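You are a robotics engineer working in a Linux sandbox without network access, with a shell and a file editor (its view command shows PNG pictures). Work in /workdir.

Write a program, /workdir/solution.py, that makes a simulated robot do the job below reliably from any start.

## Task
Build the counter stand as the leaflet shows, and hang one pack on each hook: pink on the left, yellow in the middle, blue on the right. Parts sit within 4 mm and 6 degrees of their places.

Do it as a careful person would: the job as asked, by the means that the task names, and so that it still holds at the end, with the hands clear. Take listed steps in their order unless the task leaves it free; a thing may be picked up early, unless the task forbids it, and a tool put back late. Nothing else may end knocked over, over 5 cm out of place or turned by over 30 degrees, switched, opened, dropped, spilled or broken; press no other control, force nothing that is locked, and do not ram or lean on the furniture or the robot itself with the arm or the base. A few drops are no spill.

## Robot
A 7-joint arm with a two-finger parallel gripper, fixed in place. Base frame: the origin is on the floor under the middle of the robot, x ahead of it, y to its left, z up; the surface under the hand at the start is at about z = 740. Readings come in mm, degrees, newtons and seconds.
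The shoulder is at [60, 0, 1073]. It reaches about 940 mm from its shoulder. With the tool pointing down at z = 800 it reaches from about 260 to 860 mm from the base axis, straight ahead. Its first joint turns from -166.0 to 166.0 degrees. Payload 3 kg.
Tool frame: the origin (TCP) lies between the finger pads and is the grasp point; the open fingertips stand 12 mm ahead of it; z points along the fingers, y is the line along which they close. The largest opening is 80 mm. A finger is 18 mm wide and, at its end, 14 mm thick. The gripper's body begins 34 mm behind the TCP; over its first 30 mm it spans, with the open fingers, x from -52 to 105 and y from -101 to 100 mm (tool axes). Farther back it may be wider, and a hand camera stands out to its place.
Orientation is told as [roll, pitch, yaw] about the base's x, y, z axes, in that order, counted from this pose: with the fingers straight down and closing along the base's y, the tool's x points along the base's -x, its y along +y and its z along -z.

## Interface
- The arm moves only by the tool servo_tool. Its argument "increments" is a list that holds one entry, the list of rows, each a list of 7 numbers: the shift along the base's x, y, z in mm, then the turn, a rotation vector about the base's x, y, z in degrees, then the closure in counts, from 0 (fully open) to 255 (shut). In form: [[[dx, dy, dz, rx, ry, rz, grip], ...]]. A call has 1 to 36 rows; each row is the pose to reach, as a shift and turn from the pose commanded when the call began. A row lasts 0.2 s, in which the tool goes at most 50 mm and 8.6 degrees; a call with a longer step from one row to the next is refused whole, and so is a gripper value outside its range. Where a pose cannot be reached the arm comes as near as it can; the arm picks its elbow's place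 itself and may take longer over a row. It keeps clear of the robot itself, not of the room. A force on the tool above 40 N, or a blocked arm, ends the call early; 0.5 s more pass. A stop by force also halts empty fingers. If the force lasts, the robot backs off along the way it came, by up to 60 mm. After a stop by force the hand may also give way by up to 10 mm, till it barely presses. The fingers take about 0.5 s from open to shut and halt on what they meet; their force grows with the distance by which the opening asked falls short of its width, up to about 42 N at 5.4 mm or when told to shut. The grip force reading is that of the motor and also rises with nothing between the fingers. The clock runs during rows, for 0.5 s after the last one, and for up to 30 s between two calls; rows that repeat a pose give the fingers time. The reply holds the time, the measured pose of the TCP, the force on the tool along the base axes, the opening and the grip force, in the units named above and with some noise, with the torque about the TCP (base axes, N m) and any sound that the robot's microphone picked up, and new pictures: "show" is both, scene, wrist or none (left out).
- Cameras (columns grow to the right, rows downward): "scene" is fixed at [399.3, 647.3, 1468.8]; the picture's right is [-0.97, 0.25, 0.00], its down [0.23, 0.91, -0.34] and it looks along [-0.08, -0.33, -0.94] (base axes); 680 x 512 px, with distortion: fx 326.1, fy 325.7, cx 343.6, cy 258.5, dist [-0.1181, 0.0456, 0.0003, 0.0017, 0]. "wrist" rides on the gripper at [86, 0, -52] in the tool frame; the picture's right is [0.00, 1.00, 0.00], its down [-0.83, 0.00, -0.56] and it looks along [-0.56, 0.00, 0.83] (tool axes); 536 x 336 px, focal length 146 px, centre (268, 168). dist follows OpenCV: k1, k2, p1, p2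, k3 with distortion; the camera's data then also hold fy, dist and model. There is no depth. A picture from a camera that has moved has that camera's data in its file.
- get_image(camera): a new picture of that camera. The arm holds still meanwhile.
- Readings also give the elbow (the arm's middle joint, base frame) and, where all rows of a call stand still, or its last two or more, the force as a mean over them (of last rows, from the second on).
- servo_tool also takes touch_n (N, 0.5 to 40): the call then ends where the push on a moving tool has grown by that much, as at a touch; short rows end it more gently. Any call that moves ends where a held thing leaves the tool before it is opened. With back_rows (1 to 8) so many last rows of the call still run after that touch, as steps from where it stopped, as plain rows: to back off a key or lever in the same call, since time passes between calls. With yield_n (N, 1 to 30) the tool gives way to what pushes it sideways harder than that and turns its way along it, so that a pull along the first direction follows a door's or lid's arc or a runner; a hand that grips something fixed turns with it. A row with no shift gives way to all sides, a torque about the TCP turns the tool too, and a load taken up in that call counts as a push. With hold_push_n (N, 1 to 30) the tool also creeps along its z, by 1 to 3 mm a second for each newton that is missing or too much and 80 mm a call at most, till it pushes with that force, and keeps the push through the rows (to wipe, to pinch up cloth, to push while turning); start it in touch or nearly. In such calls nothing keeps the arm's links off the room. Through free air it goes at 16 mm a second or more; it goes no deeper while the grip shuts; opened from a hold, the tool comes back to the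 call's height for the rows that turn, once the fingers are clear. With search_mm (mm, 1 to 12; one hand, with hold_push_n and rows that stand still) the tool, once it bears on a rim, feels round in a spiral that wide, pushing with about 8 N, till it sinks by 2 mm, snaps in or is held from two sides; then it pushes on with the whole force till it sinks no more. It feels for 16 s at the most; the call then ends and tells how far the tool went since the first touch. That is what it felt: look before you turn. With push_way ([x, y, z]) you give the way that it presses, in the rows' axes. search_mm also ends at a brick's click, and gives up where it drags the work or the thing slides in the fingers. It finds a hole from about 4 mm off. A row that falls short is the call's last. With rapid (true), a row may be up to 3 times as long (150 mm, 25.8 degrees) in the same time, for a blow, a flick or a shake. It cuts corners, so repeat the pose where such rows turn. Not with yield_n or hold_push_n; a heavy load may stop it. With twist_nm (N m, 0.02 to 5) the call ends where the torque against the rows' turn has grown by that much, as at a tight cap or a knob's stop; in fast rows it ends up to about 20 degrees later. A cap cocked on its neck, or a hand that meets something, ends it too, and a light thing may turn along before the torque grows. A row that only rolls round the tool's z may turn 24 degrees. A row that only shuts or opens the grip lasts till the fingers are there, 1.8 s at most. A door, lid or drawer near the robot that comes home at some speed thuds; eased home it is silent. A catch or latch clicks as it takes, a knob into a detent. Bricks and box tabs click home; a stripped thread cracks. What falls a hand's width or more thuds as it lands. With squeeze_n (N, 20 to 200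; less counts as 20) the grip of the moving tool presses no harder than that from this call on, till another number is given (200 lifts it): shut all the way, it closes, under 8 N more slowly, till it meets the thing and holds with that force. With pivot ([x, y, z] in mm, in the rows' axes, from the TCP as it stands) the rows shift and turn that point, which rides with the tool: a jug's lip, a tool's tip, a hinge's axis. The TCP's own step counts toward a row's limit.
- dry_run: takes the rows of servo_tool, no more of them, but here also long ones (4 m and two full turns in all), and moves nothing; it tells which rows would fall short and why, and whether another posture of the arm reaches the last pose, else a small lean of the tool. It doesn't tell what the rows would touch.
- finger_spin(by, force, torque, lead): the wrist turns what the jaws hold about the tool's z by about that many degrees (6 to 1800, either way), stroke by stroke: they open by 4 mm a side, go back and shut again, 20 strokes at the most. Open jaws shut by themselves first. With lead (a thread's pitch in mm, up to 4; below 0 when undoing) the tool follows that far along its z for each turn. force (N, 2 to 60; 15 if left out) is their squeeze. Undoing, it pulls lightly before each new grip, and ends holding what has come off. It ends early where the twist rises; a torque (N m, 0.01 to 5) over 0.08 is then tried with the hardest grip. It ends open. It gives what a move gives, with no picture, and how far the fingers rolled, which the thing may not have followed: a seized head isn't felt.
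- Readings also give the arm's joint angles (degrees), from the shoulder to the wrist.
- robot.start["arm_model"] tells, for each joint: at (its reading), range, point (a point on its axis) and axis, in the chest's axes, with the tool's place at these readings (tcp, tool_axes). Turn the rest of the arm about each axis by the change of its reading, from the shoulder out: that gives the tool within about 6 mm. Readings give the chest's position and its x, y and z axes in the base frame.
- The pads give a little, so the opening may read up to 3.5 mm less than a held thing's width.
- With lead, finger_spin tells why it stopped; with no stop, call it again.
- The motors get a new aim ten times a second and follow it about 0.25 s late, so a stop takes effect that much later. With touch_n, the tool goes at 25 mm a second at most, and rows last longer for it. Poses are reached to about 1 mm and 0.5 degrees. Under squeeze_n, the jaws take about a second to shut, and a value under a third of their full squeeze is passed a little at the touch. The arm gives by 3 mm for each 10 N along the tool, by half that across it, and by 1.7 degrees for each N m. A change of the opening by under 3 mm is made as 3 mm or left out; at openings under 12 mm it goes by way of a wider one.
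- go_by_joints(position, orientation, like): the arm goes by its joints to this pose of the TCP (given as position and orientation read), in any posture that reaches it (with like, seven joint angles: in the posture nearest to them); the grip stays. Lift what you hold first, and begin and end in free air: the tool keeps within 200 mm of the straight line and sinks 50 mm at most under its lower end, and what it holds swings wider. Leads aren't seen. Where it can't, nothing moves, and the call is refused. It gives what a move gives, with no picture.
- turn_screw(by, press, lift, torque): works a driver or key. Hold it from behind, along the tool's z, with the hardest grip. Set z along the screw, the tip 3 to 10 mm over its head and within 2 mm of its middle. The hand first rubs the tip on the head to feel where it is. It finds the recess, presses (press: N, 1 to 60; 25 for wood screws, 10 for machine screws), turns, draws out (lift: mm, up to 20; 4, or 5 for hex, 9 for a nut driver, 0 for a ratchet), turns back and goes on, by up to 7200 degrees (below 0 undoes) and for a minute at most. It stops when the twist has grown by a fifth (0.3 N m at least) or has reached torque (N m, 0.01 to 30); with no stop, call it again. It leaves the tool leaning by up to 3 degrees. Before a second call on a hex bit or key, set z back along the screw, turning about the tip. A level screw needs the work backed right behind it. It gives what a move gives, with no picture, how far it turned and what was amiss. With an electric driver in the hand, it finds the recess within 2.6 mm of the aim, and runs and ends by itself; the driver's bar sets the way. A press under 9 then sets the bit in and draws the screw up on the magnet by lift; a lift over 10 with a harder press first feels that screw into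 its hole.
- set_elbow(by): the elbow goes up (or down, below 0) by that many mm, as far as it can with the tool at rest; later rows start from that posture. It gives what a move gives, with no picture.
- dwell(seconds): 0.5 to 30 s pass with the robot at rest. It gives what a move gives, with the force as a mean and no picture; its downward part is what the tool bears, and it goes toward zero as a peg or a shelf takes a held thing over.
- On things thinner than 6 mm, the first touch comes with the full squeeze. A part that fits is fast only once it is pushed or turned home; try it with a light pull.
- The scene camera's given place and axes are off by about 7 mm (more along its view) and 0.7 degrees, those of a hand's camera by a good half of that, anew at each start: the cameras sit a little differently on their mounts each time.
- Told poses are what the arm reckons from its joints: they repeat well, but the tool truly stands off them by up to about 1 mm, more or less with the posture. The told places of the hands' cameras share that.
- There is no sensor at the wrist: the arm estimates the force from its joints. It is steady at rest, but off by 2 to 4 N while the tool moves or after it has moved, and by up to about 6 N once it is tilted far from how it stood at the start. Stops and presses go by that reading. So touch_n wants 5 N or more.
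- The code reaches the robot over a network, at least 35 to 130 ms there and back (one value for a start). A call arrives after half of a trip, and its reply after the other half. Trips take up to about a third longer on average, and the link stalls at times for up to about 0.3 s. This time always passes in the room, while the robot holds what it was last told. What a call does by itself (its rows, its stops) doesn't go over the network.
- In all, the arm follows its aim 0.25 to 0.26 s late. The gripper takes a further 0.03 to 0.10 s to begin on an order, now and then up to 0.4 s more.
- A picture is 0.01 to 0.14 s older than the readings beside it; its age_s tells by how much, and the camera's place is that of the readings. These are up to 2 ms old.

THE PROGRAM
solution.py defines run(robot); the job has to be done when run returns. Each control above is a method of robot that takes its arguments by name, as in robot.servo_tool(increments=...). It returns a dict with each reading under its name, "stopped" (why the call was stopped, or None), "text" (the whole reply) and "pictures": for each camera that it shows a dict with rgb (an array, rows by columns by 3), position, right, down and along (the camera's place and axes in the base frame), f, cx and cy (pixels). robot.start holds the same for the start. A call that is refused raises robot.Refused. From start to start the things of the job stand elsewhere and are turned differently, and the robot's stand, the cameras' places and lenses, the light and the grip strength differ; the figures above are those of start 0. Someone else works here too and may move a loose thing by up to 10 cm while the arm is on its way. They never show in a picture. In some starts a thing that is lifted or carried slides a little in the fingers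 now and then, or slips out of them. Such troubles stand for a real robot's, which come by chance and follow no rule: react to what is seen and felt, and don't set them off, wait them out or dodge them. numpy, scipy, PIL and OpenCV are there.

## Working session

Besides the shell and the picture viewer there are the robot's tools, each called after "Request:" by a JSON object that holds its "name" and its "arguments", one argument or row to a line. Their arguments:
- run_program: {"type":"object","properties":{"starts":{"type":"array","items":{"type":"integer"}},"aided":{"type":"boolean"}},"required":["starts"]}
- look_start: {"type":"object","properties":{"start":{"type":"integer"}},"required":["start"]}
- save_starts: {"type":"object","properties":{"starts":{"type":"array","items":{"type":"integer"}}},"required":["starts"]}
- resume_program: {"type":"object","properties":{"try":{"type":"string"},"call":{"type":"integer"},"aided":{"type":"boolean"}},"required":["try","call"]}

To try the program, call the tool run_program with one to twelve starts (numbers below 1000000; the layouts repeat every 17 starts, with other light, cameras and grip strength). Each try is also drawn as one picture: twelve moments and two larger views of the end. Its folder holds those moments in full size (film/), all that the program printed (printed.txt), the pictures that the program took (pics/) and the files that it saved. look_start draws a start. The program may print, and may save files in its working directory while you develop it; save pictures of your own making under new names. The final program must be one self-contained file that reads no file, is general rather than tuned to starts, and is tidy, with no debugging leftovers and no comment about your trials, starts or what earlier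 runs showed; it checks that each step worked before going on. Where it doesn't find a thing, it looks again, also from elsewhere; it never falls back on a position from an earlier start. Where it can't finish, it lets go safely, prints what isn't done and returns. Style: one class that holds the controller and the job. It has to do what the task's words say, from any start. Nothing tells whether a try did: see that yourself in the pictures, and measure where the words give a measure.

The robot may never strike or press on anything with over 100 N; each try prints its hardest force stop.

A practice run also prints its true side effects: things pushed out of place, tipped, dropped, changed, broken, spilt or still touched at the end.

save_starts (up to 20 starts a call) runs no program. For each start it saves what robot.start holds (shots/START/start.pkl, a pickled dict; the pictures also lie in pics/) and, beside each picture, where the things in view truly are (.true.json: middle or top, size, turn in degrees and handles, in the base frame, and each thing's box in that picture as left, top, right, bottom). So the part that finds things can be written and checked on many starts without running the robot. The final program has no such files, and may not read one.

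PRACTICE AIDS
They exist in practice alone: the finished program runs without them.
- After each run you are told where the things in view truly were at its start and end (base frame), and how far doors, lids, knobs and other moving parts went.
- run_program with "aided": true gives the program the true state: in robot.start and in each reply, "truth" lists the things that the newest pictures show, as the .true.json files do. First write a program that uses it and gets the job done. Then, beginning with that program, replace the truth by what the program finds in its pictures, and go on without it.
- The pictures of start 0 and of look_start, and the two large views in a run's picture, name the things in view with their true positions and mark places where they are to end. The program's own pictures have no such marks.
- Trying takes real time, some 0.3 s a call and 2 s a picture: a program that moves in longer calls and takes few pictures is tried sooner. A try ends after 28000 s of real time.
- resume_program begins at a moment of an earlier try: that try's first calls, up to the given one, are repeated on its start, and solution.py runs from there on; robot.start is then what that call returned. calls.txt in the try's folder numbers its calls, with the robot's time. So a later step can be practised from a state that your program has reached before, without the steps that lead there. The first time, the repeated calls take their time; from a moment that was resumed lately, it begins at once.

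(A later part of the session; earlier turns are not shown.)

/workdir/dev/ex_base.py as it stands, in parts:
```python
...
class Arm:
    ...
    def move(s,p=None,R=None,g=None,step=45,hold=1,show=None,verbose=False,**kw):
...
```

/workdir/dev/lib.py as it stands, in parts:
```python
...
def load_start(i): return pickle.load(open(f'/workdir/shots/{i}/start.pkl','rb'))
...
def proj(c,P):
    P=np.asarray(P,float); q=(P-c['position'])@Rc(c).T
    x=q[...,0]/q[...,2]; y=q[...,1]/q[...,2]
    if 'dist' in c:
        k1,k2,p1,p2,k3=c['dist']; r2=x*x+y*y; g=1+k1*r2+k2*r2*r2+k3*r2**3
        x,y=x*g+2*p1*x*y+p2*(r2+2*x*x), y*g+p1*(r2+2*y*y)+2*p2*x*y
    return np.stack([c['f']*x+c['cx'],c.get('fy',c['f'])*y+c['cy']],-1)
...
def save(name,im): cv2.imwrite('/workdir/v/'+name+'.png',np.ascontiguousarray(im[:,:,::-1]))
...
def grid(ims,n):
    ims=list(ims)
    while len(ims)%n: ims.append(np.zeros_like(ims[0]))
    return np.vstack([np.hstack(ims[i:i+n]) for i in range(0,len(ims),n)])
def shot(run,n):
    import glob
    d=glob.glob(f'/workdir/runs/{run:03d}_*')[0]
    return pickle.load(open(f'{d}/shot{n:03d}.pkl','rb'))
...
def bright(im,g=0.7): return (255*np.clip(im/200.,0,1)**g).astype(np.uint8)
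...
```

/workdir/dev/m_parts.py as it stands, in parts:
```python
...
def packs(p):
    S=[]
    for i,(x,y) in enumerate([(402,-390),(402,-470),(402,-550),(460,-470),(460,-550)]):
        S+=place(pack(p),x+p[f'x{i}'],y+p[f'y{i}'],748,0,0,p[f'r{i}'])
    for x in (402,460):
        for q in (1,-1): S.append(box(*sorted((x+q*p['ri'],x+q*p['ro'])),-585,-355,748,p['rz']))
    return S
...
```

View /workdir/v/a.png

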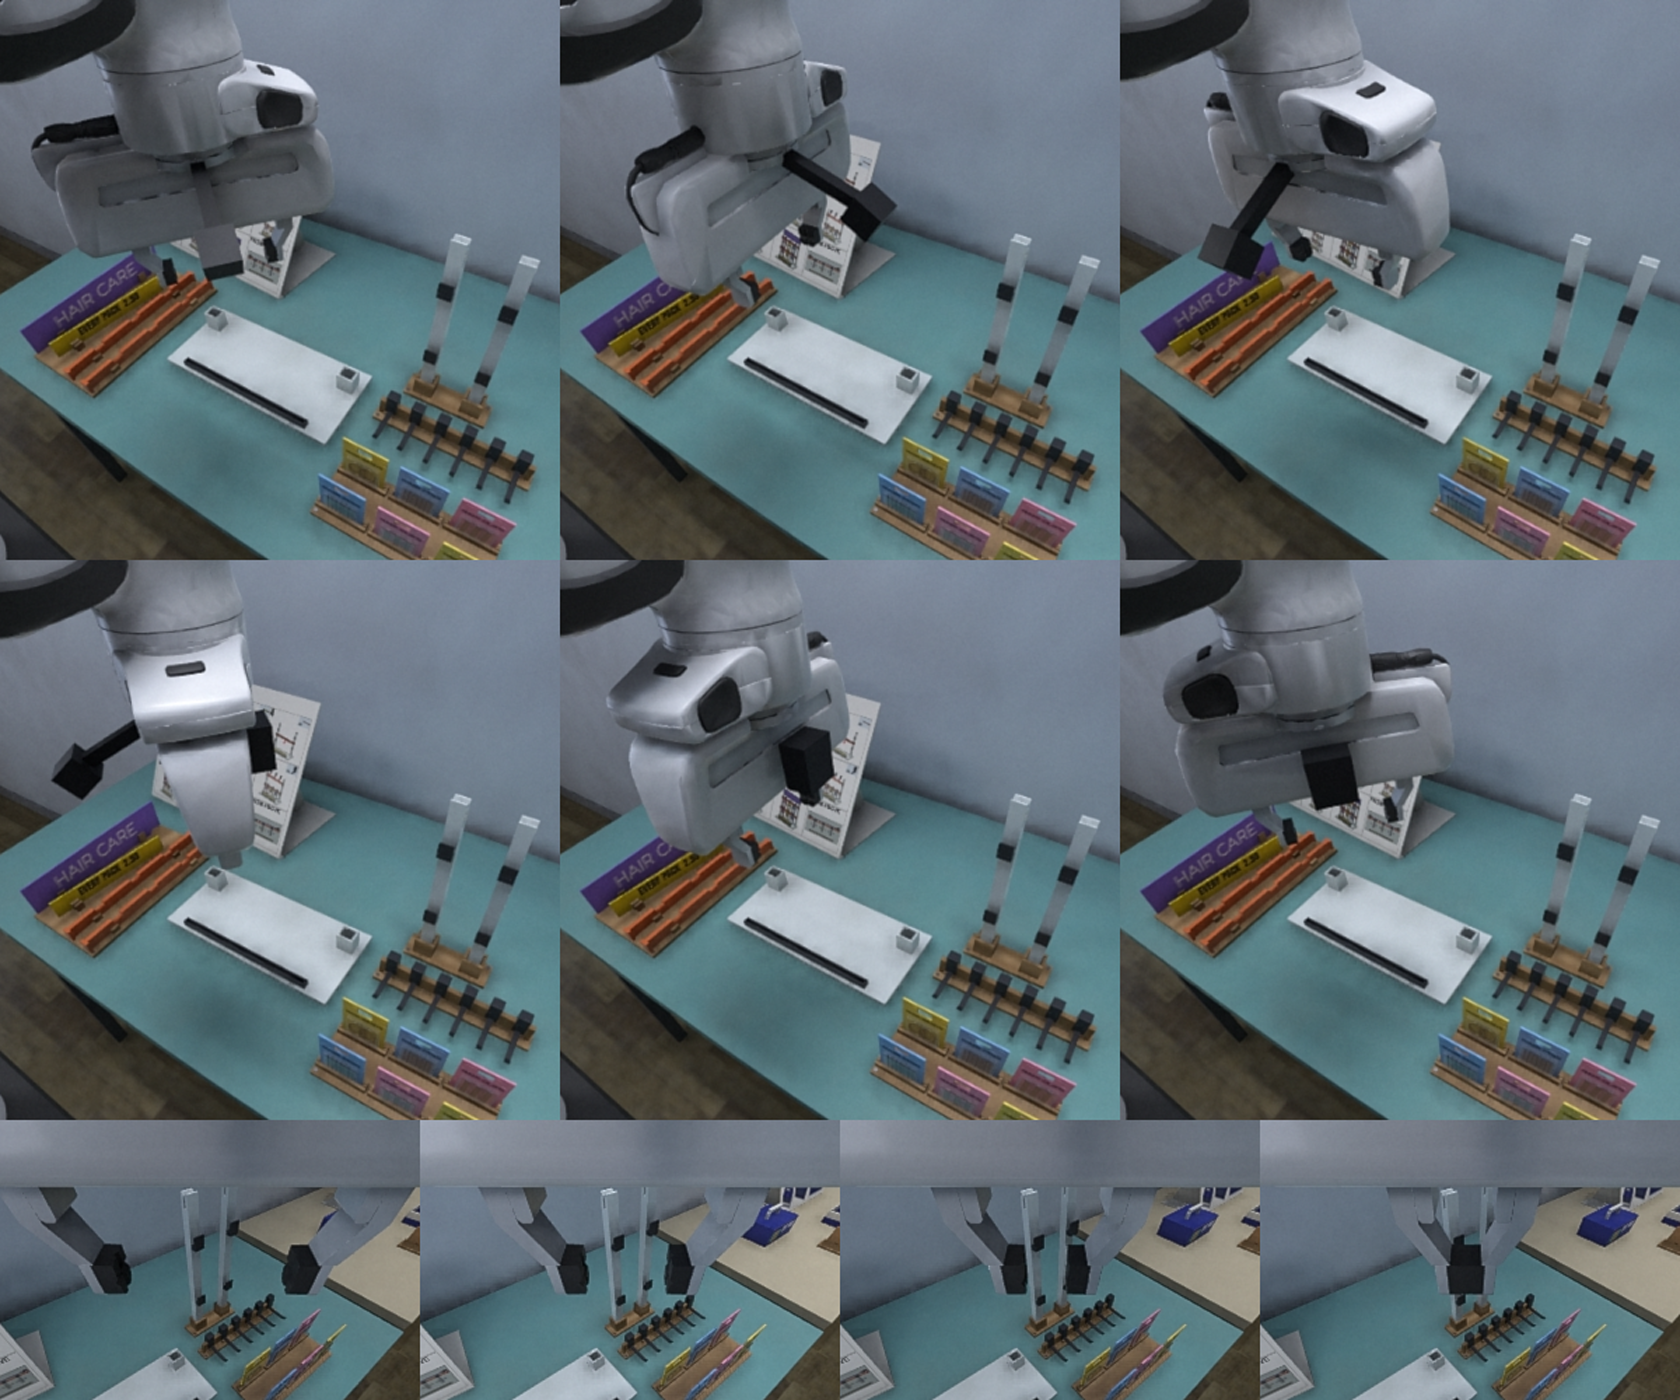

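```bash
cd /workdir/dev; cat > ex2.py <<'EOF'
import numpy as np, pickle, time
from scipy.spatial.transform import Rotation as Rot
R0=np.diag([-1.,1.,-1.])
def rpy(r,p,y): return Rot.from_euler('xyz',[r,p,y],degrees=True).as_matrix()@R0
O=np.array([590.,-150.,0.])
class Arm:
    def __init__(s,robot):
        s.r=robot; s.last=robot.start; s.sync(); s.g=0; s.n=0; s.dirty=False
    def sync(s):
        s.p=np.array(s.last['position'],float)-O; s.R=rpy(*s.last['orientation'])
    def path(s,wps,g=None,step=40,hold=1,show=None,tag='',**kw):
        if g is not None: s.g=int(round(255*(1-g/80)))
        rows=[]; p0,Ra=s.p,s.R
        for w in wps:
            p=np.array(w[:3],float); R=w[3] if len(w)>3 else Ra
            d=p-p0; rv=Rot.from_matrix(R@Ra.T).as_rotvec()
            n=int(max(1,np.ceil(np.linalg.norm(d)/step),np.ceil(np.degrees(np.linalg.norm(rv))/8)))
            for k in range(1,n+1): rows.append((p0+d*k/n,Rot.from_rotvec(rv*k/n).as_matrix()@Ra))
            p0,Ra=p,R
        if not rows: rows=[(s.p,s.R)]
        rows+=[rows[-1]]*hold
        while rows:
            part,rows=rows[:20],rows[20:]
            k2=dict(kw)
            if show and not rows: k2['show']=show
            o=s.r.servo_tool(increments=[[[*map(float,p-s.p),*map(float,Rot.from_matrix(R@s.R.T).as_rotvec(degrees=True)),s.g] for p,R in part]],**k2)
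            s.last=o; s.p,s.R=part[-1]
            err=np.array(o['position'])-O-s.p; er=Rot.from_matrix(rpy(*o['orientation'])@s.R.T).as_rotvec(degrees=True)
            extra=[l for l in o['text'].split('\n') if l.split(':')[0] not in ('clock','position','orientation','ft_force','ft_torque','opening','finger_force','joint angles','elbow','chest position','chest axes') and not l.startswith('joints allow')]
            print(f"{o['clock']:6.1f} {tag:10s}",np.round(s.p,1),'err',np.round(err,1),np.round(er,1),'F',o['ft_force'],'op',o['opening'],o['finger_force'],[x[:200] for x in extra])
            if o['stopped']: s.sync(); s.dirty=True; break
            if s.dirty and np.linalg.norm(o['ft_force'])<5 and tag in('up','away'): s.sync(); s.dirty=False
        if show and o.get('pictures'):
            s.n+=1; pickle.dump(dict(o,tag=tag),open(f'shot{s.n:03d}.pkl','wb'))
            P=np.array(o['position']); R=rpy(*o['orientation'])
            T=sorted(o.get('truth',[]),key=lambda t:np.linalg.norm((np.array(t['centre'])-P)*[1,1,.3]))[:1]
            for t in T: print('      shot',s.n,t['name'],'T',np.array(t['centre'])-O,'rel',np.round(np.array(t['centre'])-P,1),t['yaw'],t['tilt'])
        return o
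    def grip(s,g,tag='grip'): return s.path([],g=g,hold=2,tag=tag)
def job(a,name,pick,R1,opening,hi,via,put,R2,down,rel,lift=30,depart=40):
    print('==',name)
    x,y,z=pick
    a.path([(*a.p[:2],max(a.p[2],hi)),(x,y,max(a.p[2],hi),R1),(x,y,z+60)],g=opening,show='wrist',tag='over')
    a.path([(x,y,z)],step=20,tag='down',touch_n=10)
    a.grip(0)
    o=a.path([(x,y,z+lift)],step=15,show='wrist',tag='lift')
    if o['stopped']: raise StopIteration
    o=a.path([(x,y,hi),(via[0][0],via[0][1],hi,R2)]+[v for v in via],tag='carry',show='both',step=30)
    if o['stopped']: raise StopIteration
    for p in put: o=a.path([p],step=4,touch_n=8,tag='put',hold=2)
    a.path([],tag='seated',show='wrist')
    a.grip(rel,'release')
    a.path([tuple(a.p-a.R[:,2]*depart)],step=15,tag='up',show='wrist')
def run(robot):
    a=Arm(robot); t0=time.time()
    try: work(a)
    except StopIteration:
        print('DROP'); a.path([],hold=10,show='both',tag='dropped')
    print('real',time.time()-t0)
def work(a):
    Ru=rpy(0,-25,0)
    for k,(y0,y1) in enumerate(((-250,140),(-330,-140))):
        job(a,'upright',(66,y0,1014),Ru,45,1100,[(0,y1,1060)],[(0,y1,1016)],Ru,0,45,lift=45)
    job(a,'strip',(498.1-590,335.1,771),rpy(0,0,-7.45),25,1130,[(-99,0,900),(-99,0,793)],[(-99,0,773)],rpy(0,0,-90),0,16)
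    Rl=rpy(0,0,-90); packs={'pink':[(-188,-320),(-130,-400)],'yellow':[(-188,-400),(-130,-240)],'blue':[(-188,-240),(-130,-320)]}
    for row,zb in enumerate((843,965)):
        job(a,'bar',(-74,235+50*row,762),rpy(0,0,0),25,1100,[(-45,0,zb+14+40),(-16,0,zb+14+22)],[(-12.3,0,zb+14+22),(-12.3,0,zb+12)],Rl,0,20)
        for j,y in enumerate((85,-85,0)):
            s=1 if y>=0 else -1
            R=rpy(0,-12 if y else 0,90*s); off=-2*s
            job(a,'hook',(-10,-225-40*(3*row+j)+off,793),R,32,1080,[(-12.3,y+off,zb+15.5+14+30)],[(-12.3,y+off,zb+15.5+12)],R,0,26)
        R=rpy(0,0,90)
        for col,y in (('pink',85),('yellow',0),('blue',-85)):
            px,py=packs[col][row]; zs=zb+15.5; zt=zs-15.7-78.2+90
            job(a,col,(px,py+21,838),R,20,1080,[(-85,y+21,zt+60),(-85,y+21,zt)],[(-46.3,y+21,zt),(-46.3,y+21,zt-5)],R,0,12)
    job(a,'header',(-74,384,802),rpy(0,0,0),25,1150,[(0,0,1016-8+54+36)],[(0,0,1016-8+52)],Rl,0,20)
    a.path([(-200,0,1200)],g=80); a.path([(-220,0,1000,rpy(0,-30,0))],show='both')
EOF
cp ex2.py ../solution.py
```

```text
(no output)
```

Request:
{"name": "run_program", "arguments": {
  "starts": [4],
  "aided": true
}}

```text
start 4: the program ran to its end; ended at 107 s after 47 calls; force stops 0; side effects: hs upright1 is still touched; picture: runs/007_start4/film.png
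truly, at the start (base frame, mm): stand upright middle [650.0, -400.0, 890.0], turned -90.0 degrees; stand upright middle [650.0, -480.0, 890.0], turned -90.0 degrees; notched bar middle [516.0, 85.0, 759.0], turned 0.0 degrees; display hook middle [554.0, -375.0, 781.0], turned -90.0 degrees; hair clip pack middle [402.0, -470.0, 794.0], turned -90.0 degrees; display hook middle [554.0, -415.0, 781.0], turned -90.0 degrees; hair band pack middle [402.0, -550.0, 794.0], turned -90.0 degrees; display hook middle [554.0, -455.0, 781.0], turned -90.0 degrees; hair pin pack middle [402.0, -390.0, 794.0], turned -90.0 degrees; notched bar middle [516.0, 135.0, 759.0], turned 0.0 degrees; display hook middle [554.0, -495.0, 781.0], turned -90.0 degrees; hair clip pack middle [460.0, -550.0, 794.0], turned -90.0 degrees; display hook middle [554.0, -535.0, 781.0], turned -90.0 degrees; hair band pack middle [460.0, -390.0, 794.0], turned -90.0 degrees; display hook middle [554.0, -575.0, 781.0], turned -90.0 degrees; hair pin pack middle [460.0, -470.0, 794.0], turned -90.0 degrees
truly, at the end (base frame, mm): stand upright middle [585.0, -10.0, 896.0], turned -90.0 degrees; stand upright middle [586.0, -291.0, 897.0], turned -90.0 degrees; notched bar middle [579.0, -151.0, 858.0], turned -90.0 degrees; display hook middle [554.0, -375.0, 781.0], turned -90.0 degrees; hair clip pack middle [402.0, -470.0, 794.0], turned -90.0 degrees; display hook middle [554.0, -415.0, 781.0], turned -90.0 degrees; hair band pack middle [402.0, -550.0, 794.0], turned -90.0 degrees; display hook middle [554.0, -455.0, 781.0], turned -90.0 degrees; hair pin pack middle [402.0, -390.0, 794.0], turned -90.0 degrees; notched bar middle [516.0, 135.0, 759.0], turned 0.0 degrees; display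 hook middle [554.0, -495.0, 781.0], turned -90.0 degrees; hair clip pack middle [460.0, -550.0, 794.0], turned -90.0 degrees; display hook middle [554.0, -535.0, 781.0], turned -90.0 degrees; hair band pack middle [460.0, -390.0, 794.0], turned -90.0 degrees; display hook middle [554.0, -575.0, 781.0], turned -90.0 degrees; hair pin pack middle [460.0, -470.0, 794.0], turned -90.0 degrees
he row's line, as far along as the tool got"]
  89.7 seated     [-1.140e+01 -1.000e-01  8.636e+02] err [-0.1  0.   0. ] [-0.1 -0.   0. ] F [0.2, 1.4, -0.7] op 7.4 29.0 ['mean force: [-0.13, 1.07, -0.46]']
      shot 19 notched bar T [-11.   0. 858.] rel [ 0.5  0.1 -5.6] -90.0 0
  91.1 release    [-1.140e+01 -1.000e-01  8.636e+02] err [-0.1  0.1  0. ] [0. 0. 0.] F [-0.3, 1.9, -1.4] op 20.2 0.1 ['mean force: [-0.32, 1.86, -1.43]']
  92.5 up         [-1.150e+01 -2.000e-01  9.036e+02] err [-0.1 -0.7 -0.4] [0. 0. 0.] F [0.0, 2.1, -1.0] op 20.2 0.1 []
      shot 20 notched bar T [-11.   0. 858.] rel [  0.6   0.9 -45.2] -90.0 0
== hook
  97.1 over       [ -10.6 -148.4 1080. ] err [0.8 0.9 0.7] [0.2 0.1 0.2] F [-0.5, 1.5, -1.2] op 32.3 0.0 []
 100.7 over       [ -10. -227.  853.] err [ 1.5 -0.2  8.9] [ 0.2 -0.2  0.1] F [0.2, 1.4, 0.2] op 32.3 0.1 ['the forearm leant on something, up to 17 N', 'stops so far: 1', 'stopped in row 15: the arm was blocked (forearm on something outside); the commanded pose is now the measured one']
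      shot 21 display hook T [ -36. -225.  781.] rel [-27.5   2.2 -80.9] -90.0 2
 102.0 down       [ -10. -227.  793.] err [ 5.9 -3.4 69.6] [-0.6 -1.3 -0.2] F [0.2, 0.2, -2.1] op 32.3 0.1 ['the forearm leant on something, up to 46 N', 'hardest press of base, trunk or arm so far: 45 N', 'stops so far: 2', 'stopped in row 1: the arm was blocked (forearm on something outside); the commanded pose is now the measured one']
 103.3 grip       [  -4.1 -230.4  862.6] err [-0.7  1.2 -0.4] [0.4 0.2 0. ] F [0.1, -0.3, -2.0] op 0.0 20.9 ['mean force: [0.1, -0.15, -1.94]', 'the forearm leant on something, up to 10 N', 'hardest press of base, trunk or arm so far: 45 N', 'stops so far: 2']
 104.3 lift       [ -10. -227.  823.] err [ 8.9 -5.6 39.9] [-0.1 -0.8 -0.1] F [-0.1, 0.4, 0.0] op 0.0 20.8 ['the forearm leant on something, up to 40 N', 'hardest press of base, trunk or arm so far: 45 N', 'stops so far: 3', 'stopped in row 3: the arm was blocked (forearm on something outside); the commanded pose is now the measured one']
      shot 22 display hook T [ -36. -225.  781.] rel [-34.9   7.6 -81.9] -90.0 2
DROP
 107.1 dropped    [  -1.1 -232.6  862.9] err [0.  0.2 0. ] [0. 0. 0.] F [-0.3, 0.5, 0.1] op 0.0 21.3 ['mean force: [-0.2, 0.46, 0.09]', 'the forearm leant on something, up to 6 N', 'hardest press of base, trunk or arm so far: 45 N', 'stops so far: 3']
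      shot 23 display hook T [ -36. -225.  781.] rel [-34.9   7.4 -81.9] -90.0 2
real 161.0053699016571
```

```bash
cd /workdir/dev; cut -c1-250 ../runs/007_start4/printed.txt | sed "s/'mean force[^']*'//" | head -62
```

```text
== upright
   2.8 over       [  66. -250. 1074.] err [ 0.1 -0.1  0. ] [ 0.2 -0.  -0.3] F [-0.2, 1.8, -0.4] op 45.1 0.0 []
      shot 1 stand upright T [  60. -250.  890.] rel [-6.10e+00  1.00e-01 -1.84e+02] -90.0 0
   6.0 down       [  66. -250. 1014.] err [-0.1 -0.3  0.1] [ 0.2 -0.  -0.3] F [-0.4, 2.2, -0.3] op 45.1 0.1 []
   7.3 grip       [  66. -250. 1014.] err [-0.1 -0.2  0.2] [ 0.2 -0.  -0.2] F [-0.4, 2.0, -0.4] op 19.8 29.1 []
   8.7 lift       [  66. -250. 1059.] err [-0.1  0.   0.1] [ 0.2 -0.  -0.3] F [-0.4, 0.7, -2.9] op 19.8 29.0 []
      shot 2 stand upright T [  60. -250.  935.] rel [  -5.9    0.  -124.1] -90.0 0
  13.1 carry      [   0.  140. 1060.] err [-0.5  0.   0.4] [ 0.1 -0.1  0.1] F [-0.1, 0.4, -4.6] op 19.8 29.1 []
      shot 3 stand upright T [ -7. 140. 937.] rel [  -6.5    0.  -123.4] -90.0 0
  16.1 put        [   0.  140. 1016.] err [0.3 0.7 4. ] [-0.1 -0.2  0.2] F [-1.8, 0.6, -0.6] op 19.8 28.5 ["stopped in row 12: the force on the tool changed by as much as was asked; the commanded pose now lies on the row's line, as far along as the t
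  17.1 seated     [3.000e-01 1.407e+02 1.020e+03] err [0. 0. 0.] [0. 0. 0.] F [-1.8, 0.7, -0.7] op 19.8 28.8 []
      shot 4 stand upright T [ -6. 140. 897.] rel [  -6.3   -0.7 -123. ] -90.0 0
  18.5 release    [3.000e-01 1.407e+02 1.020e+03] err [0. 0. 0.] [0. 0. 0.] F [-2.0, 1.1, -0.9] op 44.8 0.0 []
  19.9 up         [ -16.7  140.7 1056.2] err [ 0.  -0.4 -0.8] [0. 0. 0.] F [-0.1, 0.8, -1.1] op 44.8 0.1 []
      shot 5 stand upright T [ -5. 140. 896.] rel [  11.7   -0.3 -159.4] -90.0 0
== upright
  23.7 over       [  66. -330. 1074.] err [-0.2  0.4  1. ] [-0.1 -0.2  0.2] F [-0.6, 1.5, -0.1] op 44.8 0.0 []
      shot 6 stand upright T [  60. -330.  890.] rel [  -5.8   -0.4 -185. ] -90.0 0
  26.9 down       [  66. -330. 1014.] err [-0.1  0.5  0.8] [-0.1 -0.2  0.2] F [-1.9, 0.6, -1.2] op 44.8 0.0 []
  28.2 grip       [  66. -330. 1014.] err [0.  0.4 0.7] [-0.2 -0.2  0.1] F [-1.5, 0.2, -1.2] op 19.8 29.1 []
  29.6 lift       [  66. -330. 1059.] err [0.  0.6 0.9] [-0.1 -0.2  0.2] F [0.8, 0.8, -3.0] op 19.8 28.8 []
      shot 7 stand upright T [  60. -329.  936.] rel [  -6.     0.4 -123.9] -90.0 0
  32.6 carry      [   0. -140. 1060.] err [-0.7  0.   0.9] [-0.1 -0.2  0.1] F [-0.8, 0.9, -2.3] op 19.8 29.1 []
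      shot 8 stand upright T [  -7. -140.  937.] rel [  -6.3    0.  -123.9] -90.0 0
  35.7 put        [   0. -140. 1016.] err [0.5 0.1 4.6] [-0.1 -0.2  0.2] F [0.7, 1.2, 1.3] op 19.8 28.7 [, "stopped in row 13: the force on the tool changed by as much as was asked; the commanded pose now lies on the 
  36.7 seated     [ 5.0000e-01 -1.3990e+02  1.0206e+03] err [0. 0. 0.] [0. 0. 0.] F [0.7, 1.3, 1.1] op 19.8 28.9 []
      shot 9 stand upright T [  -6. -140.  896.] rel [-6.500e+00 -1.000e-01 -1.246e+02] -90.0 0
  38.1 release    [ 5.0000e-01 -1.3990e+02  1.0206e+03] err [0.  0.  0.1] [0. 0. 0.] F [0.6, 1.5, 1.0] op 44.8 0.1 []
  39.5 up         [ -16.5 -139.9 1056.8] err [-0.7 -0.2 -0.1] [0. 0. 0.] F [-0.5, 1.3, -0.6] op 44.8 0.1 []
      shot 10 stand upright T [  -5. -140.  896.] rel [ 1.220e+01  1.000e-01 -1.607e+02] -90.0 0
== strip
  44.1 over       [-91.9 335.1 943.1] err [-0.4  1.1  0.7] [-0.1 -0.3 -0.2] F [0.2, 2.2, -1.4] op 25.0 0.0 []
  45.5 over       [-91.9 335.1 831. ] err [0.  0.  0.3] [-0.1 -0.3 -0.3] F [0.7, 1.6, -0.8] op 25.0 0.2 []
      shot 11 notched bar T [-74. 285. 759.] rel [ 17.9 -50.1 -72.3] 0.0 0
  48.4 down       [-91.9 335.1 771. ] err [ 0.7  1.2 10.6] [-0.  -0.3 -0.1] F [0.1, 1.8, 0.0] op 25.0 0.1 ["stopped in row 3: the force on the tool changed by as much as was asked; the commanded pose now lies on the row's line, as far along as the to
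  49.8 grip       [-91.2 336.3 781.6] err [-0.9 -0.9  0.2] [0. 0. 0.] F [-1.0, 0.8, -0.9] op 2.6 28.7 []
  50.9 lift       [-91.9 335.1 801. ] err [-0.3 -1.  -0.1] [0. 0. 0.] F [0.5, 0.2, -1.5] op 2.6 29.3 []
      shot 12 notched bar T [-74. 285. 759.] rel [ 18.2 -49.1 -41.9] 0.0 0
  56.3 carry      [ -97.2   83.8 1130. ] err [-0.1  0.4 -0.1] [0.3 0.  0.1] F [-0.2, 1.0, -1.3] op 2.6 29.1 []
  60.0 carry      [-99.   0. 793.] err [ 0.4  0.3 -0.2] [-0.1 -0.   0.2] F [1.5, -0.4, -1.7] op 2.2 28.9 []
      shot 13 stand upright T [ -5. 140. 896.] rel [ 93.6 139.7 103.2] -90.0 0
  61.1 put        [-99.   0. 773.] err [ 0.8  0.3 18.5] [-0.1  0.1  0.2] F [-1.0, 1.2, -0.1] op 2.2 29.4 ["stopped in row 2: the force on the tool changed by as much as was asked; the commanded pose now lies on the row's line, as far along as the too
  62.1 seated     [-9.820e+01  3.000e-01  7.915e+02] err [-0.2 -0.3  0.1] [ 0.1 -0.1  0. ] F [1.6, 1.5, -1.1] op 2.2 29.3 []
      shot 14 stand upright T [ -5. 140. 896.] rel [ 93.4 140.  104.4] -90.0 0
  64.2 release    [-9.820e+01  3.000e-01  7.915e+02] err [-1.3 -1.1  0.1] [ 0.1 -0.1  0. ] F [-0.9, 1.4, -1.3] op 16.3 0.0 []
  65.6 up         [-9.810e+01  4.000e-01  8.315e+02] err [-1.2 -1.1 -0.3] [ 0.1 -0.1  0. ] F [-2.3, 2.2, 0.2] op 16.3 0.0 []
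      shot 15 stand upright T [  -5. -140.  896.] rel [  94.3 -139.3   64.8] -90.0 0
== bar
  70.2 over       [ -74.   235.  1060.3] err [0.2 0.8 0.9] [-0.2  0.1  0.1] F [-0.5, 0.6, -0.1] op 25.3 0.1 []
  72.2 over       [-74. 235. 822.] err [0.  0.  0.5] [-0.1  0.1  0. ] F [-1.0, 0.2, -1.3] op 25.3 0.1 []
      shot 16 notched bar T [-74. 235. 759.] rel [  0.    0.  -63.5] 0.0 0
  75.4 down       [-74. 235. 762.] err [-0.3 -0.1  0. ] [-0.2  0.1  0. ] F [0.2, 0.7, -0.6] op 25.3 0.2 []
  76.7 grip       [-74. 235. 762.] err [-0.3 -0.1  0.1] [-0.1  0.1  0. ] F [1.3, 0.7, -0.4] op 7.4 28.9 []
  77.9 lift       [-74. 235. 792.] err [-0.2  0.  -0.2] [-0.2  0.1  0. ] F [-0.5, 0.7, -3.5] op 7.4 29.1 []
      shot 17 notched bar T [-74. 235. 789.] rel [ 0.2  0.  -2.8] 0.0 0
  82.5 carry      [ -52.2   58.8 1100. ] err [ 0.1 -0.2  0. ] [0.1 0.2 0.3] F [-0.6, 1.9, -1.8] op 7.4 29.0 []
  85.7 carry      [-16.   0. 879.] err [-0.3  0.   0.5] [ 0.  -0.1  0.1] F [-0.9, 0.7, 1.2] op 7.4 29.5 []
      shot 18 notched bar T [-16.   0. 874.] rel [ 0.3  0.  -5.5] -90.0 0
  86.9 put        [-12.3   0.  879. ] err [-0.3 -0.3  0.5] [ 0.  -0.1  0.1] F [-0.4, 0.8, 0.6] op 7.4 29.3 []
  88.7 put        [-12.3   0.  855. ] err [ 0.9 -0.1  8.6] [ 0.1 -0.1  0.1] F [0.0, 1.2, 0.9] op 7.4 29.3 ["stopped in row 7: the force on the tool changed by as much as was asked; the commanded pose now lies on the row's line, as far along as the to
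  89.7 seated     [-1.140e+01 -1.000e-01  8.636e+02] err [-0.1  0.   0. ] [-0.1 -0.   0. ] F [0.2, 1.4, -0.7] op 7.4 29.0 []
      shot 19 notched bar T [-11.   0. 858.] rel [ 0.5  0.1 -5.6] -90.0 0
```

View /workdir/runs/007_start4/film.png

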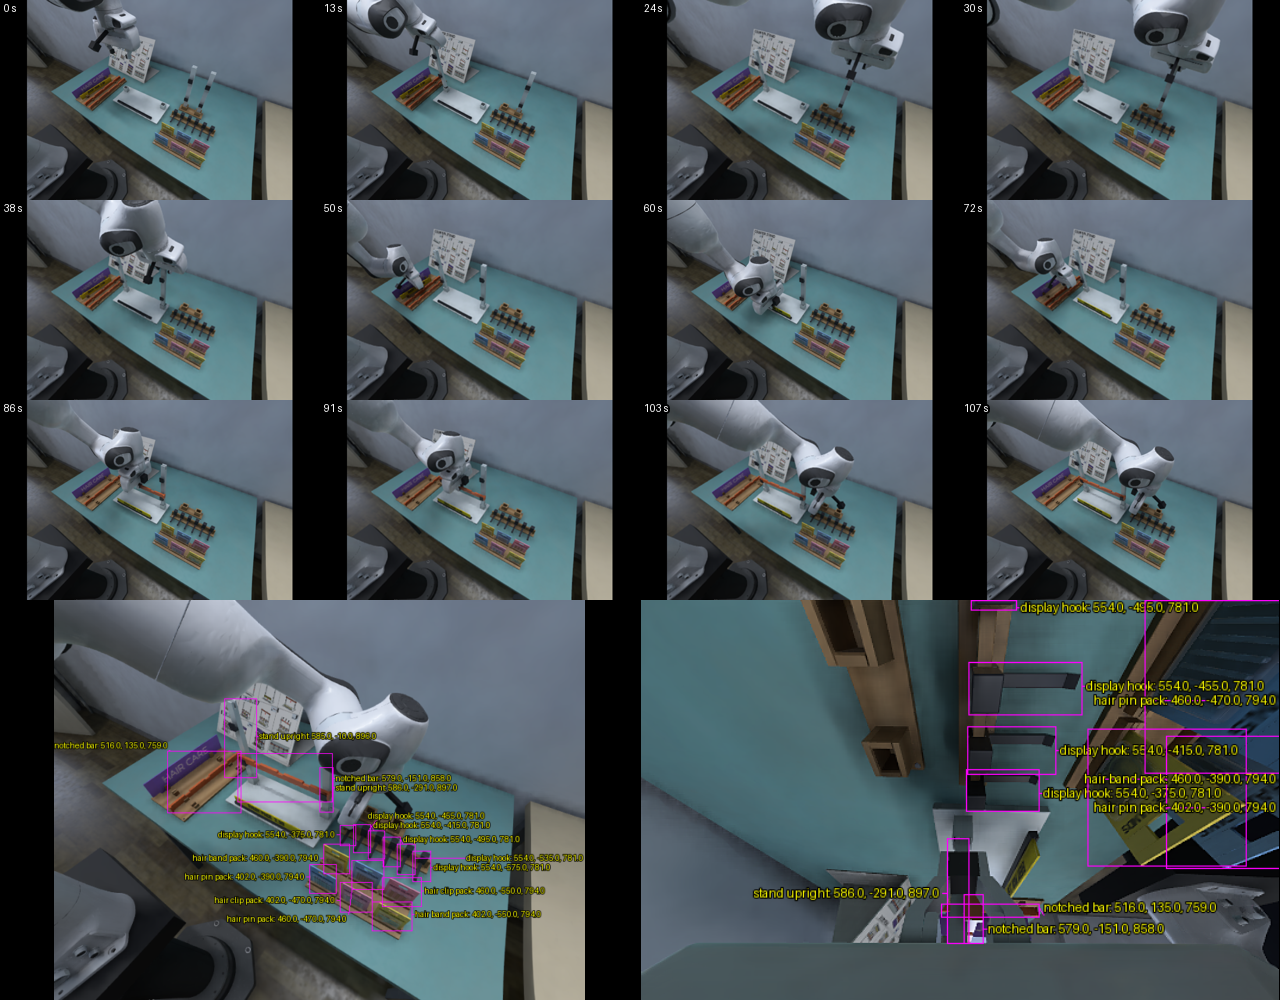

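```bash
cd /workdir/dev; cat > arm.py <<'EOF'
from lib import *
from scipy.spatial.transform import Rotation as Rot
np.set_printoptions(precision=1,suppress=True,linewidth=160)
R0=np.diag([-1.,1.,-1.])
def rpy(r,p,y): return Rot.from_euler('xyz',[r,p,y],degrees=True).as_matrix()@R0
def rot(a,t):
    K=np.array([[0,-a[2],a[1]],[a[2],0,-a[0]],[-a[1],a[0],0]]); return np.eye(3)+np.sin(t)*K+(1-np.cos(t))*K@K
class Model:
    def __init__(s,st):
        m=st['arm_model']; c=np.array(st['chest position']); s.at=np.array(m['at']); s.P=np.array(m['point'])+c; s.A=np.array(m['axis']); s.A/=np.linalg.norm(s.A,axis=1,keepdims=True)
        s.tcp=np.array(m['tcp'])+c; s.R=Rot.from_matrix(np.array(m['tool_axes']).T).as_matrix(); s.range=np.array(m['range'])
    def fk(s,q):
        R=np.eye(3); t=np.zeros(3); P=[];A=[]
        for i in range(7):
            P.append(R@s.P[i]+t); A.append(R@s.A[i]); r=rot(s.A[i],np.radians(q[i]-s.at[i]))
            t=R@(s.P[i]-r@s.P[i])+t; R=R@r
        return R@s.tcp+t,R@s.R,np.array(P),np.array(A)
    def step(s,q,p,R,W=np.ones(7)):
        for it in range(3):
            pc,Rc_,P,A=s.fk(q); J=np.vstack([np.cross(A,pc-P).T/1000,A.T]); e=np.r_[(p-pc)/1000,Rot.from_matrix(R@Rc_.T).as_rotvec()]
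            JW=J*W; q=q+np.degrees(JW.T@np.linalg.solve(JW@J.T+1e-6*np.eye(6),e))
        return q
    def follow(s,q,p,R,W=np.ones(7),n=20):
        p0,Ra,_,_=s.fk(q); w=Rot.from_matrix(R@Ra.T).as_rotvec()
        for k in range(1,n+1): q=s.step(q,p0+(p-p0)*k/n,Rot.from_rotvec(w*k/n).as_matrix()@Ra,W)
        return q
    def spheres(s,q):
        p,R,P,A=s.fk(q); S=[]
        w=P[4]; z=A[4]; y=A[5]; x=np.cross(y,z)
        for a,b,c,r in [(0,55,0,55),(0,80,0,50),(0,0,-220,60),(0,0,-300,60),(0,0,-380,62),(0,45,-180,48),(0,70,-135,38),(0,85,-95,36),(0,90,-55,40)]: S.append([*(w+a*x+b*y+c*z),r])
        t=R[:,2]; o=(p-207*t-w); o/=np.linalg.norm(o)
        for a,b,r in [(0,0,52),(44,0,50),(88,-35,48),(88,10,48),(88,55,47),(88,85,45)]: S.append([*(w+a*o+b*t),r])
        for c in [(0,-45,-125,26),(0,-75,-122,26),(0,60,-110,14),(0,95,-100,14)]: S.append([*(p+R@c[:3]),c[3]])
        return np.array(S)
if __name__=='__main__':
    M=Model(load_start(4)); 
    L=[shot(5,n) for n in range(1,40)]
    for a,b in zip(L[:-1],L[1:]):
        q=M.follow(np.array(a['joint angles']),np.array(b['position']),rpy(*b['orientation']))
        print(q-b['joint angles'],np.array(b['joint angles'])[[0,2]], M.fk(np.array(b['joint angles']))[0]-b['position'])
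    from fitlib import box,overlay
    ims=[]
    for r,n in [(6,1),(6,2),(6,4),(7,3),(7,13),(7,18),(7,23),(6,6)]:
        o=shot(r,n); c=o['pictures']['scene']; im=bright(c['rgb']).copy(); q=np.array(o['joint angles'])
        for sp in M.spheres(q):
            d=sp[:3]-c['position']; D=np.linalg.norm(d); d/=D; u=np.cross(d,[0,0,1]); u/=np.linalg.norm(u); v=np.cross(d,u); an=np.linspace(0,6.283,40)[:,None]
            pts=sp[:3]+sp[3]/np.sqrt(max(.01,1-(sp[3]/D)**2))*(np.cos(an)*u+np.sin(an)*v)
            if ((pts-c['position'])@c['along']).min()>60: cv2.polylines(im,[proj(c,pts).astype(np.int32)],True,(255,0,0),1)
        p,R,_,_=M.fk(q)
        for b in (box(-28,28,-101,101,-100,-34),box(-52,-28,-16,16,-92,-45),box(72,105,-15,15,-80,-42)):
            cv2.polylines(im,[cv2.convexHull(proj(c,b@R.T+p).astype(np.int32))],True,(0,255,0),1)
        ims.append(im[:400,:500])
    save('a',grid(ims,4))
EOF
python3 arm.py
```

```text
[ 0.  -0.1 -0.   0.1  0.  -0.1 -0. ] [ 18.9 -11.8] [ 0.3 -0.2 -0.2]
[ 0.1  0.  -0.1 -0.  -0.   0.   0. ] [ 28.1 -15.9] [-0.2  0.   0.1]
[ 0.2  0.  -0.2  0.   0.3  0.1 -0.2] [ 17.3 -12.9] [ 0.3 -0.4  0. ]
[-3.  -0.1  3.  -0.  -0.5  0.1  0.4] [  4.9 -20.5] [ 0.2 -0.  -0.2]
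[-1.9 -0.4  2.2  0.  -1.3 -0.   0.8] [  5.  -20.3] [ 0.   0.1 -0.3]
[ 0.5  0.  -0.6 -0.1  0.4  0.1 -0.3] [ 11.1 -14.4] [-0.4  0.5 -0.7]
[ 0.4  0.1 -0.4 -0.   0.2 -0.  -0.1] [ 14.  -12.9] [0.  0.5 0.3]
[ 0.2  0.  -0.2 -0.1  0.1  0.1 -0.2] [ 11.9 -14.4] [-0.3  0.5 -0.2]
[ 0.1  0.  -0.1  0.1  0.1 -0.  -0.1] [  9.5 -11.5] [0.5 0.2 0.2]
[ 0.7  0.  -0.8 -0.   0.2  0.1 -0.2] [ 0.4 -7.9] [0.3 0.3 0.2]
[ 0.3 -0.  -0.3  0.1  0.1  0.  -0.1] [-6.2 -6.9] [ 0.4 -0.1  0.2]
[ 0.4  0.  -0.4  0.   0.5 -0.1 -0.3] [ 1.8 -2.5] [-0.   0.1 -0. ]
[ 0.8 -0.1 -0.7 -0.1  0.7  0.1 -0.4] [-1.3 14.2] [-0.7 -0.2 -0.5]
[ 1.  -0.2 -0.8 -0.1  0.8  0.2 -0.6] [-9.9 31.3] [-0.3  0.1 -0.4]
[-2.8 -0.2  3.1 -0.1  1.1  0.1 -0.8] [-1.  21.6] [-0.3 -0.2 -0.2]
[-0.1  0.   0.1  0.  -0.   0.  -0. ] [-0.8 22.2] [ 0.5 -0.2  0.4]
[-0.1 -0.   0.2  0.  -0.1 -0.   0.1] [11.1 18.6] [-0.1 -0.6 -0.3]
[-0.3  0.   0.3 -0.1 -0.1  0.1  0. ] [ 3.  10.5] [-0.3 -0.3 -0.3]
[-0.3  0.   0.2 -0.1 -0.2  0.1  0.1] [-12.5  -2. ] [-0.   0.6 -0.1]
[-0.2  0.   0.2  0.  -0.   0.   0. ] [-10.9 -10. ] [ 0.  -0.6  0.2]
[-0.1 -0.1  0.1  0.  -0.1  0.1  0.1] [-14.  -16.9] [ 0.2 -0.4 -0.1]
[-0.6 -0.1  0.6  0.  -0.5 -0.   0.4] [-23.  -13.9] [-0.2 -0.6 -0.1]
[-0.1 -0.1  0.1  0.   0.   0.1  0. ] [-23.2  -9. ] [ 0.2 -0.2 -0.3]
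[-0.2 -0.1  0.2 -0.  -0.2  0.   0.1] [-34.5  -7.7] [ 0.2  0.4 -0.4]
[ 0.  -0.1 -0.1  0.1  0.1  0.   0. ] [-35.4  -6.9] [ 0.3 -0.2 -0.2]
[-0.4  0.   0.4 -0.  -0.1 -0.   0. ] [-47.9  -7.3] [-0.1  0.1  0. ]
[-0.3  0.   0.3 -0.  -0.2 -0.1  0. ] [-66.1  10.1] [ 0.   0.4 -0.1]
[-0.6 -0.   0.6 -0.  -0.2 -0.   0.1] [-50.1  -6. ] [-0.4  0.4 -0.5]
[-0.7  0.   0.9 -0.1 -0.4  0.1  0.2] [-39.  -1.] [-0.2  0.1 -0.3]
[-0.2 -0.   0.2  0.  -0.1 -0.  -0. ] [-32.8   0.6] [ 0.3  0.5 -0.5]
[-0.   0.2  0.1 -0.3  0.   0.2 -0. ] [-31.2   0.7] [-0.1 -0.4  0.9]
[-0.1 -0.   0.2  0.  -0.1 -0.1  0.1] [-27.4  -9.3] [-0.3  0.2  0.1]
[-0.3  0.   0.5  0.1 -0.1 -0.1  0.1] [-35.4  -2.1] [-0.6 -0.8  0.7]
[ 2.5 -0.1 -2.7 -0.1  1.3  0.3 -0.7] [-44.8   8.4] [-0.2  0.2 -0.6]
[-0.4 -0.   0.4  0.1 -0.2 -0.1  0. ] [-53.5  18.8] [ 0.1 -0.5 -0.1]
[-0.1 -0.   0.1 -0.  -0.2 -0.   0.1] [-25.   -8.7] [-0.1  0.  -0.2]
[-0.3 -0.   0.3 -0.  -0.1 -0.   0.1] [ -0.4 -29.5] [-0.  0. -0.]
[-0.4 -0.1  0.3 -0.  -0.5  0.   0.2] [ -3.1 -28.7] [ 0.2  0.5 -0.4]
```

View /workdir/v/a.png

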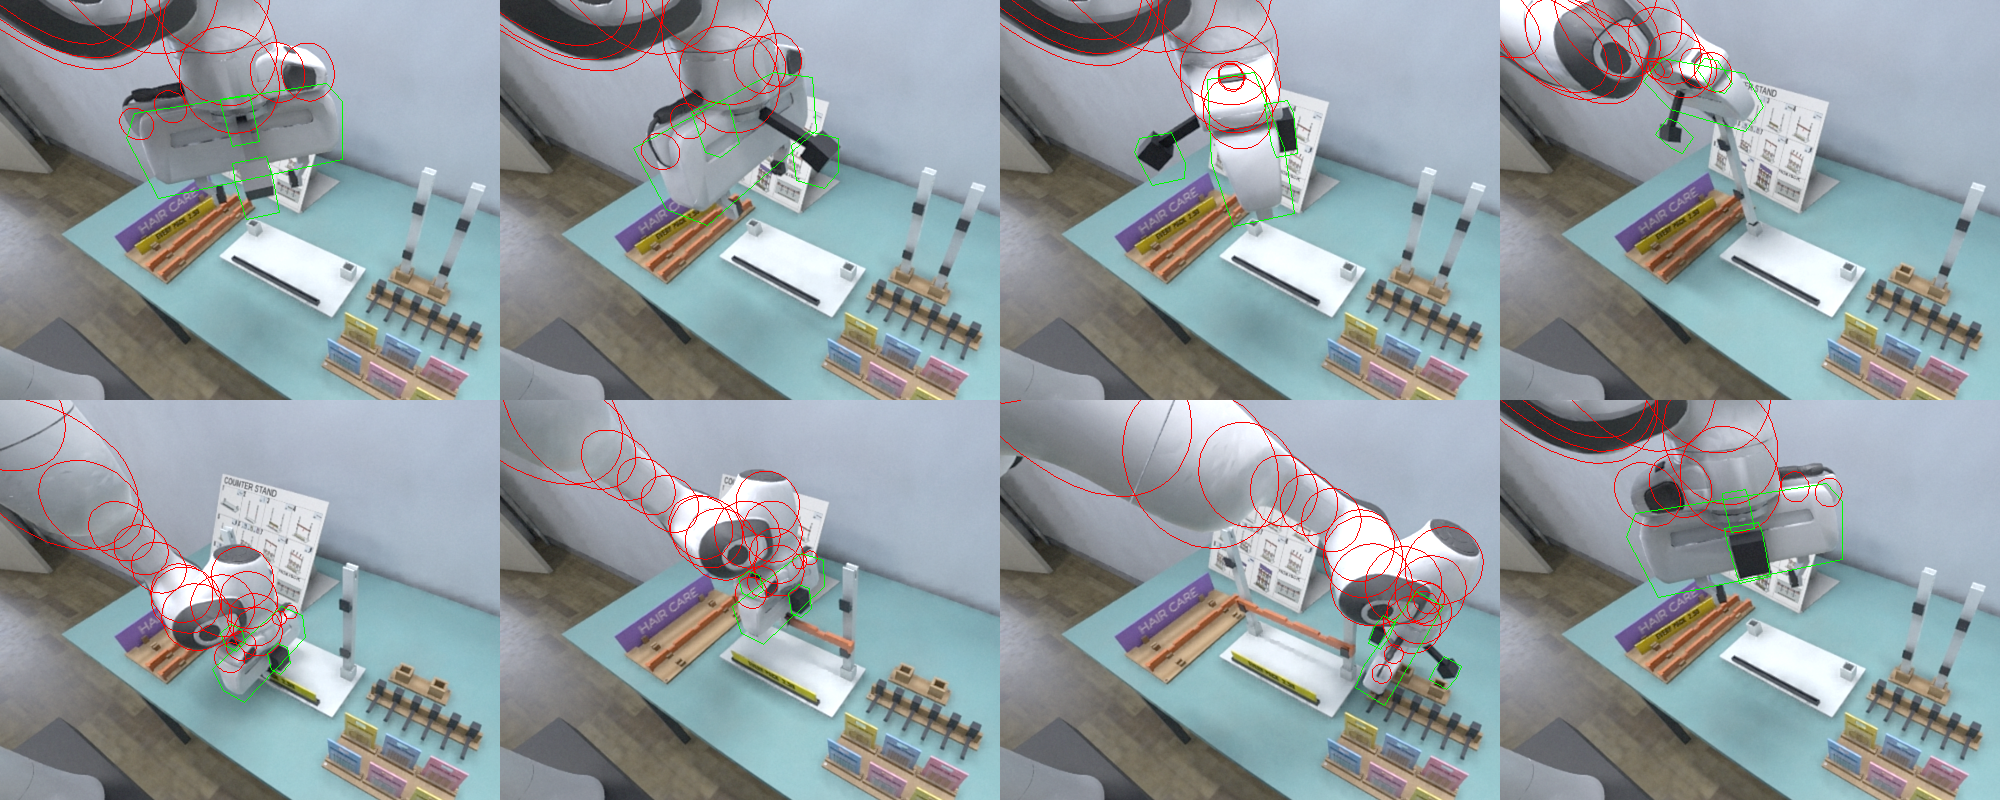

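```bash
cd /workdir/dev; cat > ex1.py <<'EOF'
import time
def run(robot):
    a=Arm(robot)
    def gj(p,o,like=None):
        t=time.time()
        r=robot.go_by_joints(position=p,orientation=o,**({'like':like} if like else {})); a.last=r; a.sync()
        print('GJ',p,o,like,'real',round(time.time()-t,1)); print(r['text'].replace('\n',' | '))
    a.shot([400,150,1080],rpy(0,-65,90))
    a.shot([300,150,1080],rpy(0,-65,130))
    a.shot([500,300,1080],rpy(0,-65,130))
    gj([450,400,1080],[0,0,45],[45,0,0,115,0,65,0])
    gj([450,400,1080],[0,0,45],[10,0,35,115,0,65,0])
    gj([650,100,1080],[0,0,135],[-10,20,20,95,0,65,-120])
    gj([650,100,1080],[0,0,-45],[10,20,0,95,0,65,60])
    for by in (-10,10):
        t=time.time(); r=robot.set_elbow(by=by); print('elbow',by,round(time.time()-t,1),r['text'].replace('\n',' | ')); a.last=r
    a.sync()
    for tgt in ([550,300,900],[500,350,950],[600,250,980]):
        a.move(tgt,rpy(0,0,-45))
        for k in range(3):
            e=np.array(tgt)-a.last['position']; w=Rot.from_matrix(rpy(0,0,-45)@rpy(*a.last['orientation']).T).as_rotvec(degrees=True)
            t=time.time(); a.last=robot.servo_tool(increments=[[[*map(float,e),*map(float,w),0]]]); print('corr',np.round(e,1),np.round(w,1),'->',np.round(np.array(a.last['position'])-tgt,1),a.last['orientation'],a.last['clock'],round(time.time()-t,2))
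        a.sync()
    t=time.time(); r=robot.get_image(camera='wrist'); print(time.time()-t,r['text'],r.keys())
    t=time.time(); r=robot.get_image(camera='scene'); print(time.time()-t,r['text'])
    t=time.time(); r=robot.dry_run(increments=[[[500,0,0,0,0,0,0]]]); print(time.time()-t,r)
    t=time.time(); r=robot.dwell(seconds=10); print(time.time()-t,r['text'])
EOF
cat ex_base.py ex1.py > ../solution.py
```

```text
(no output)
```

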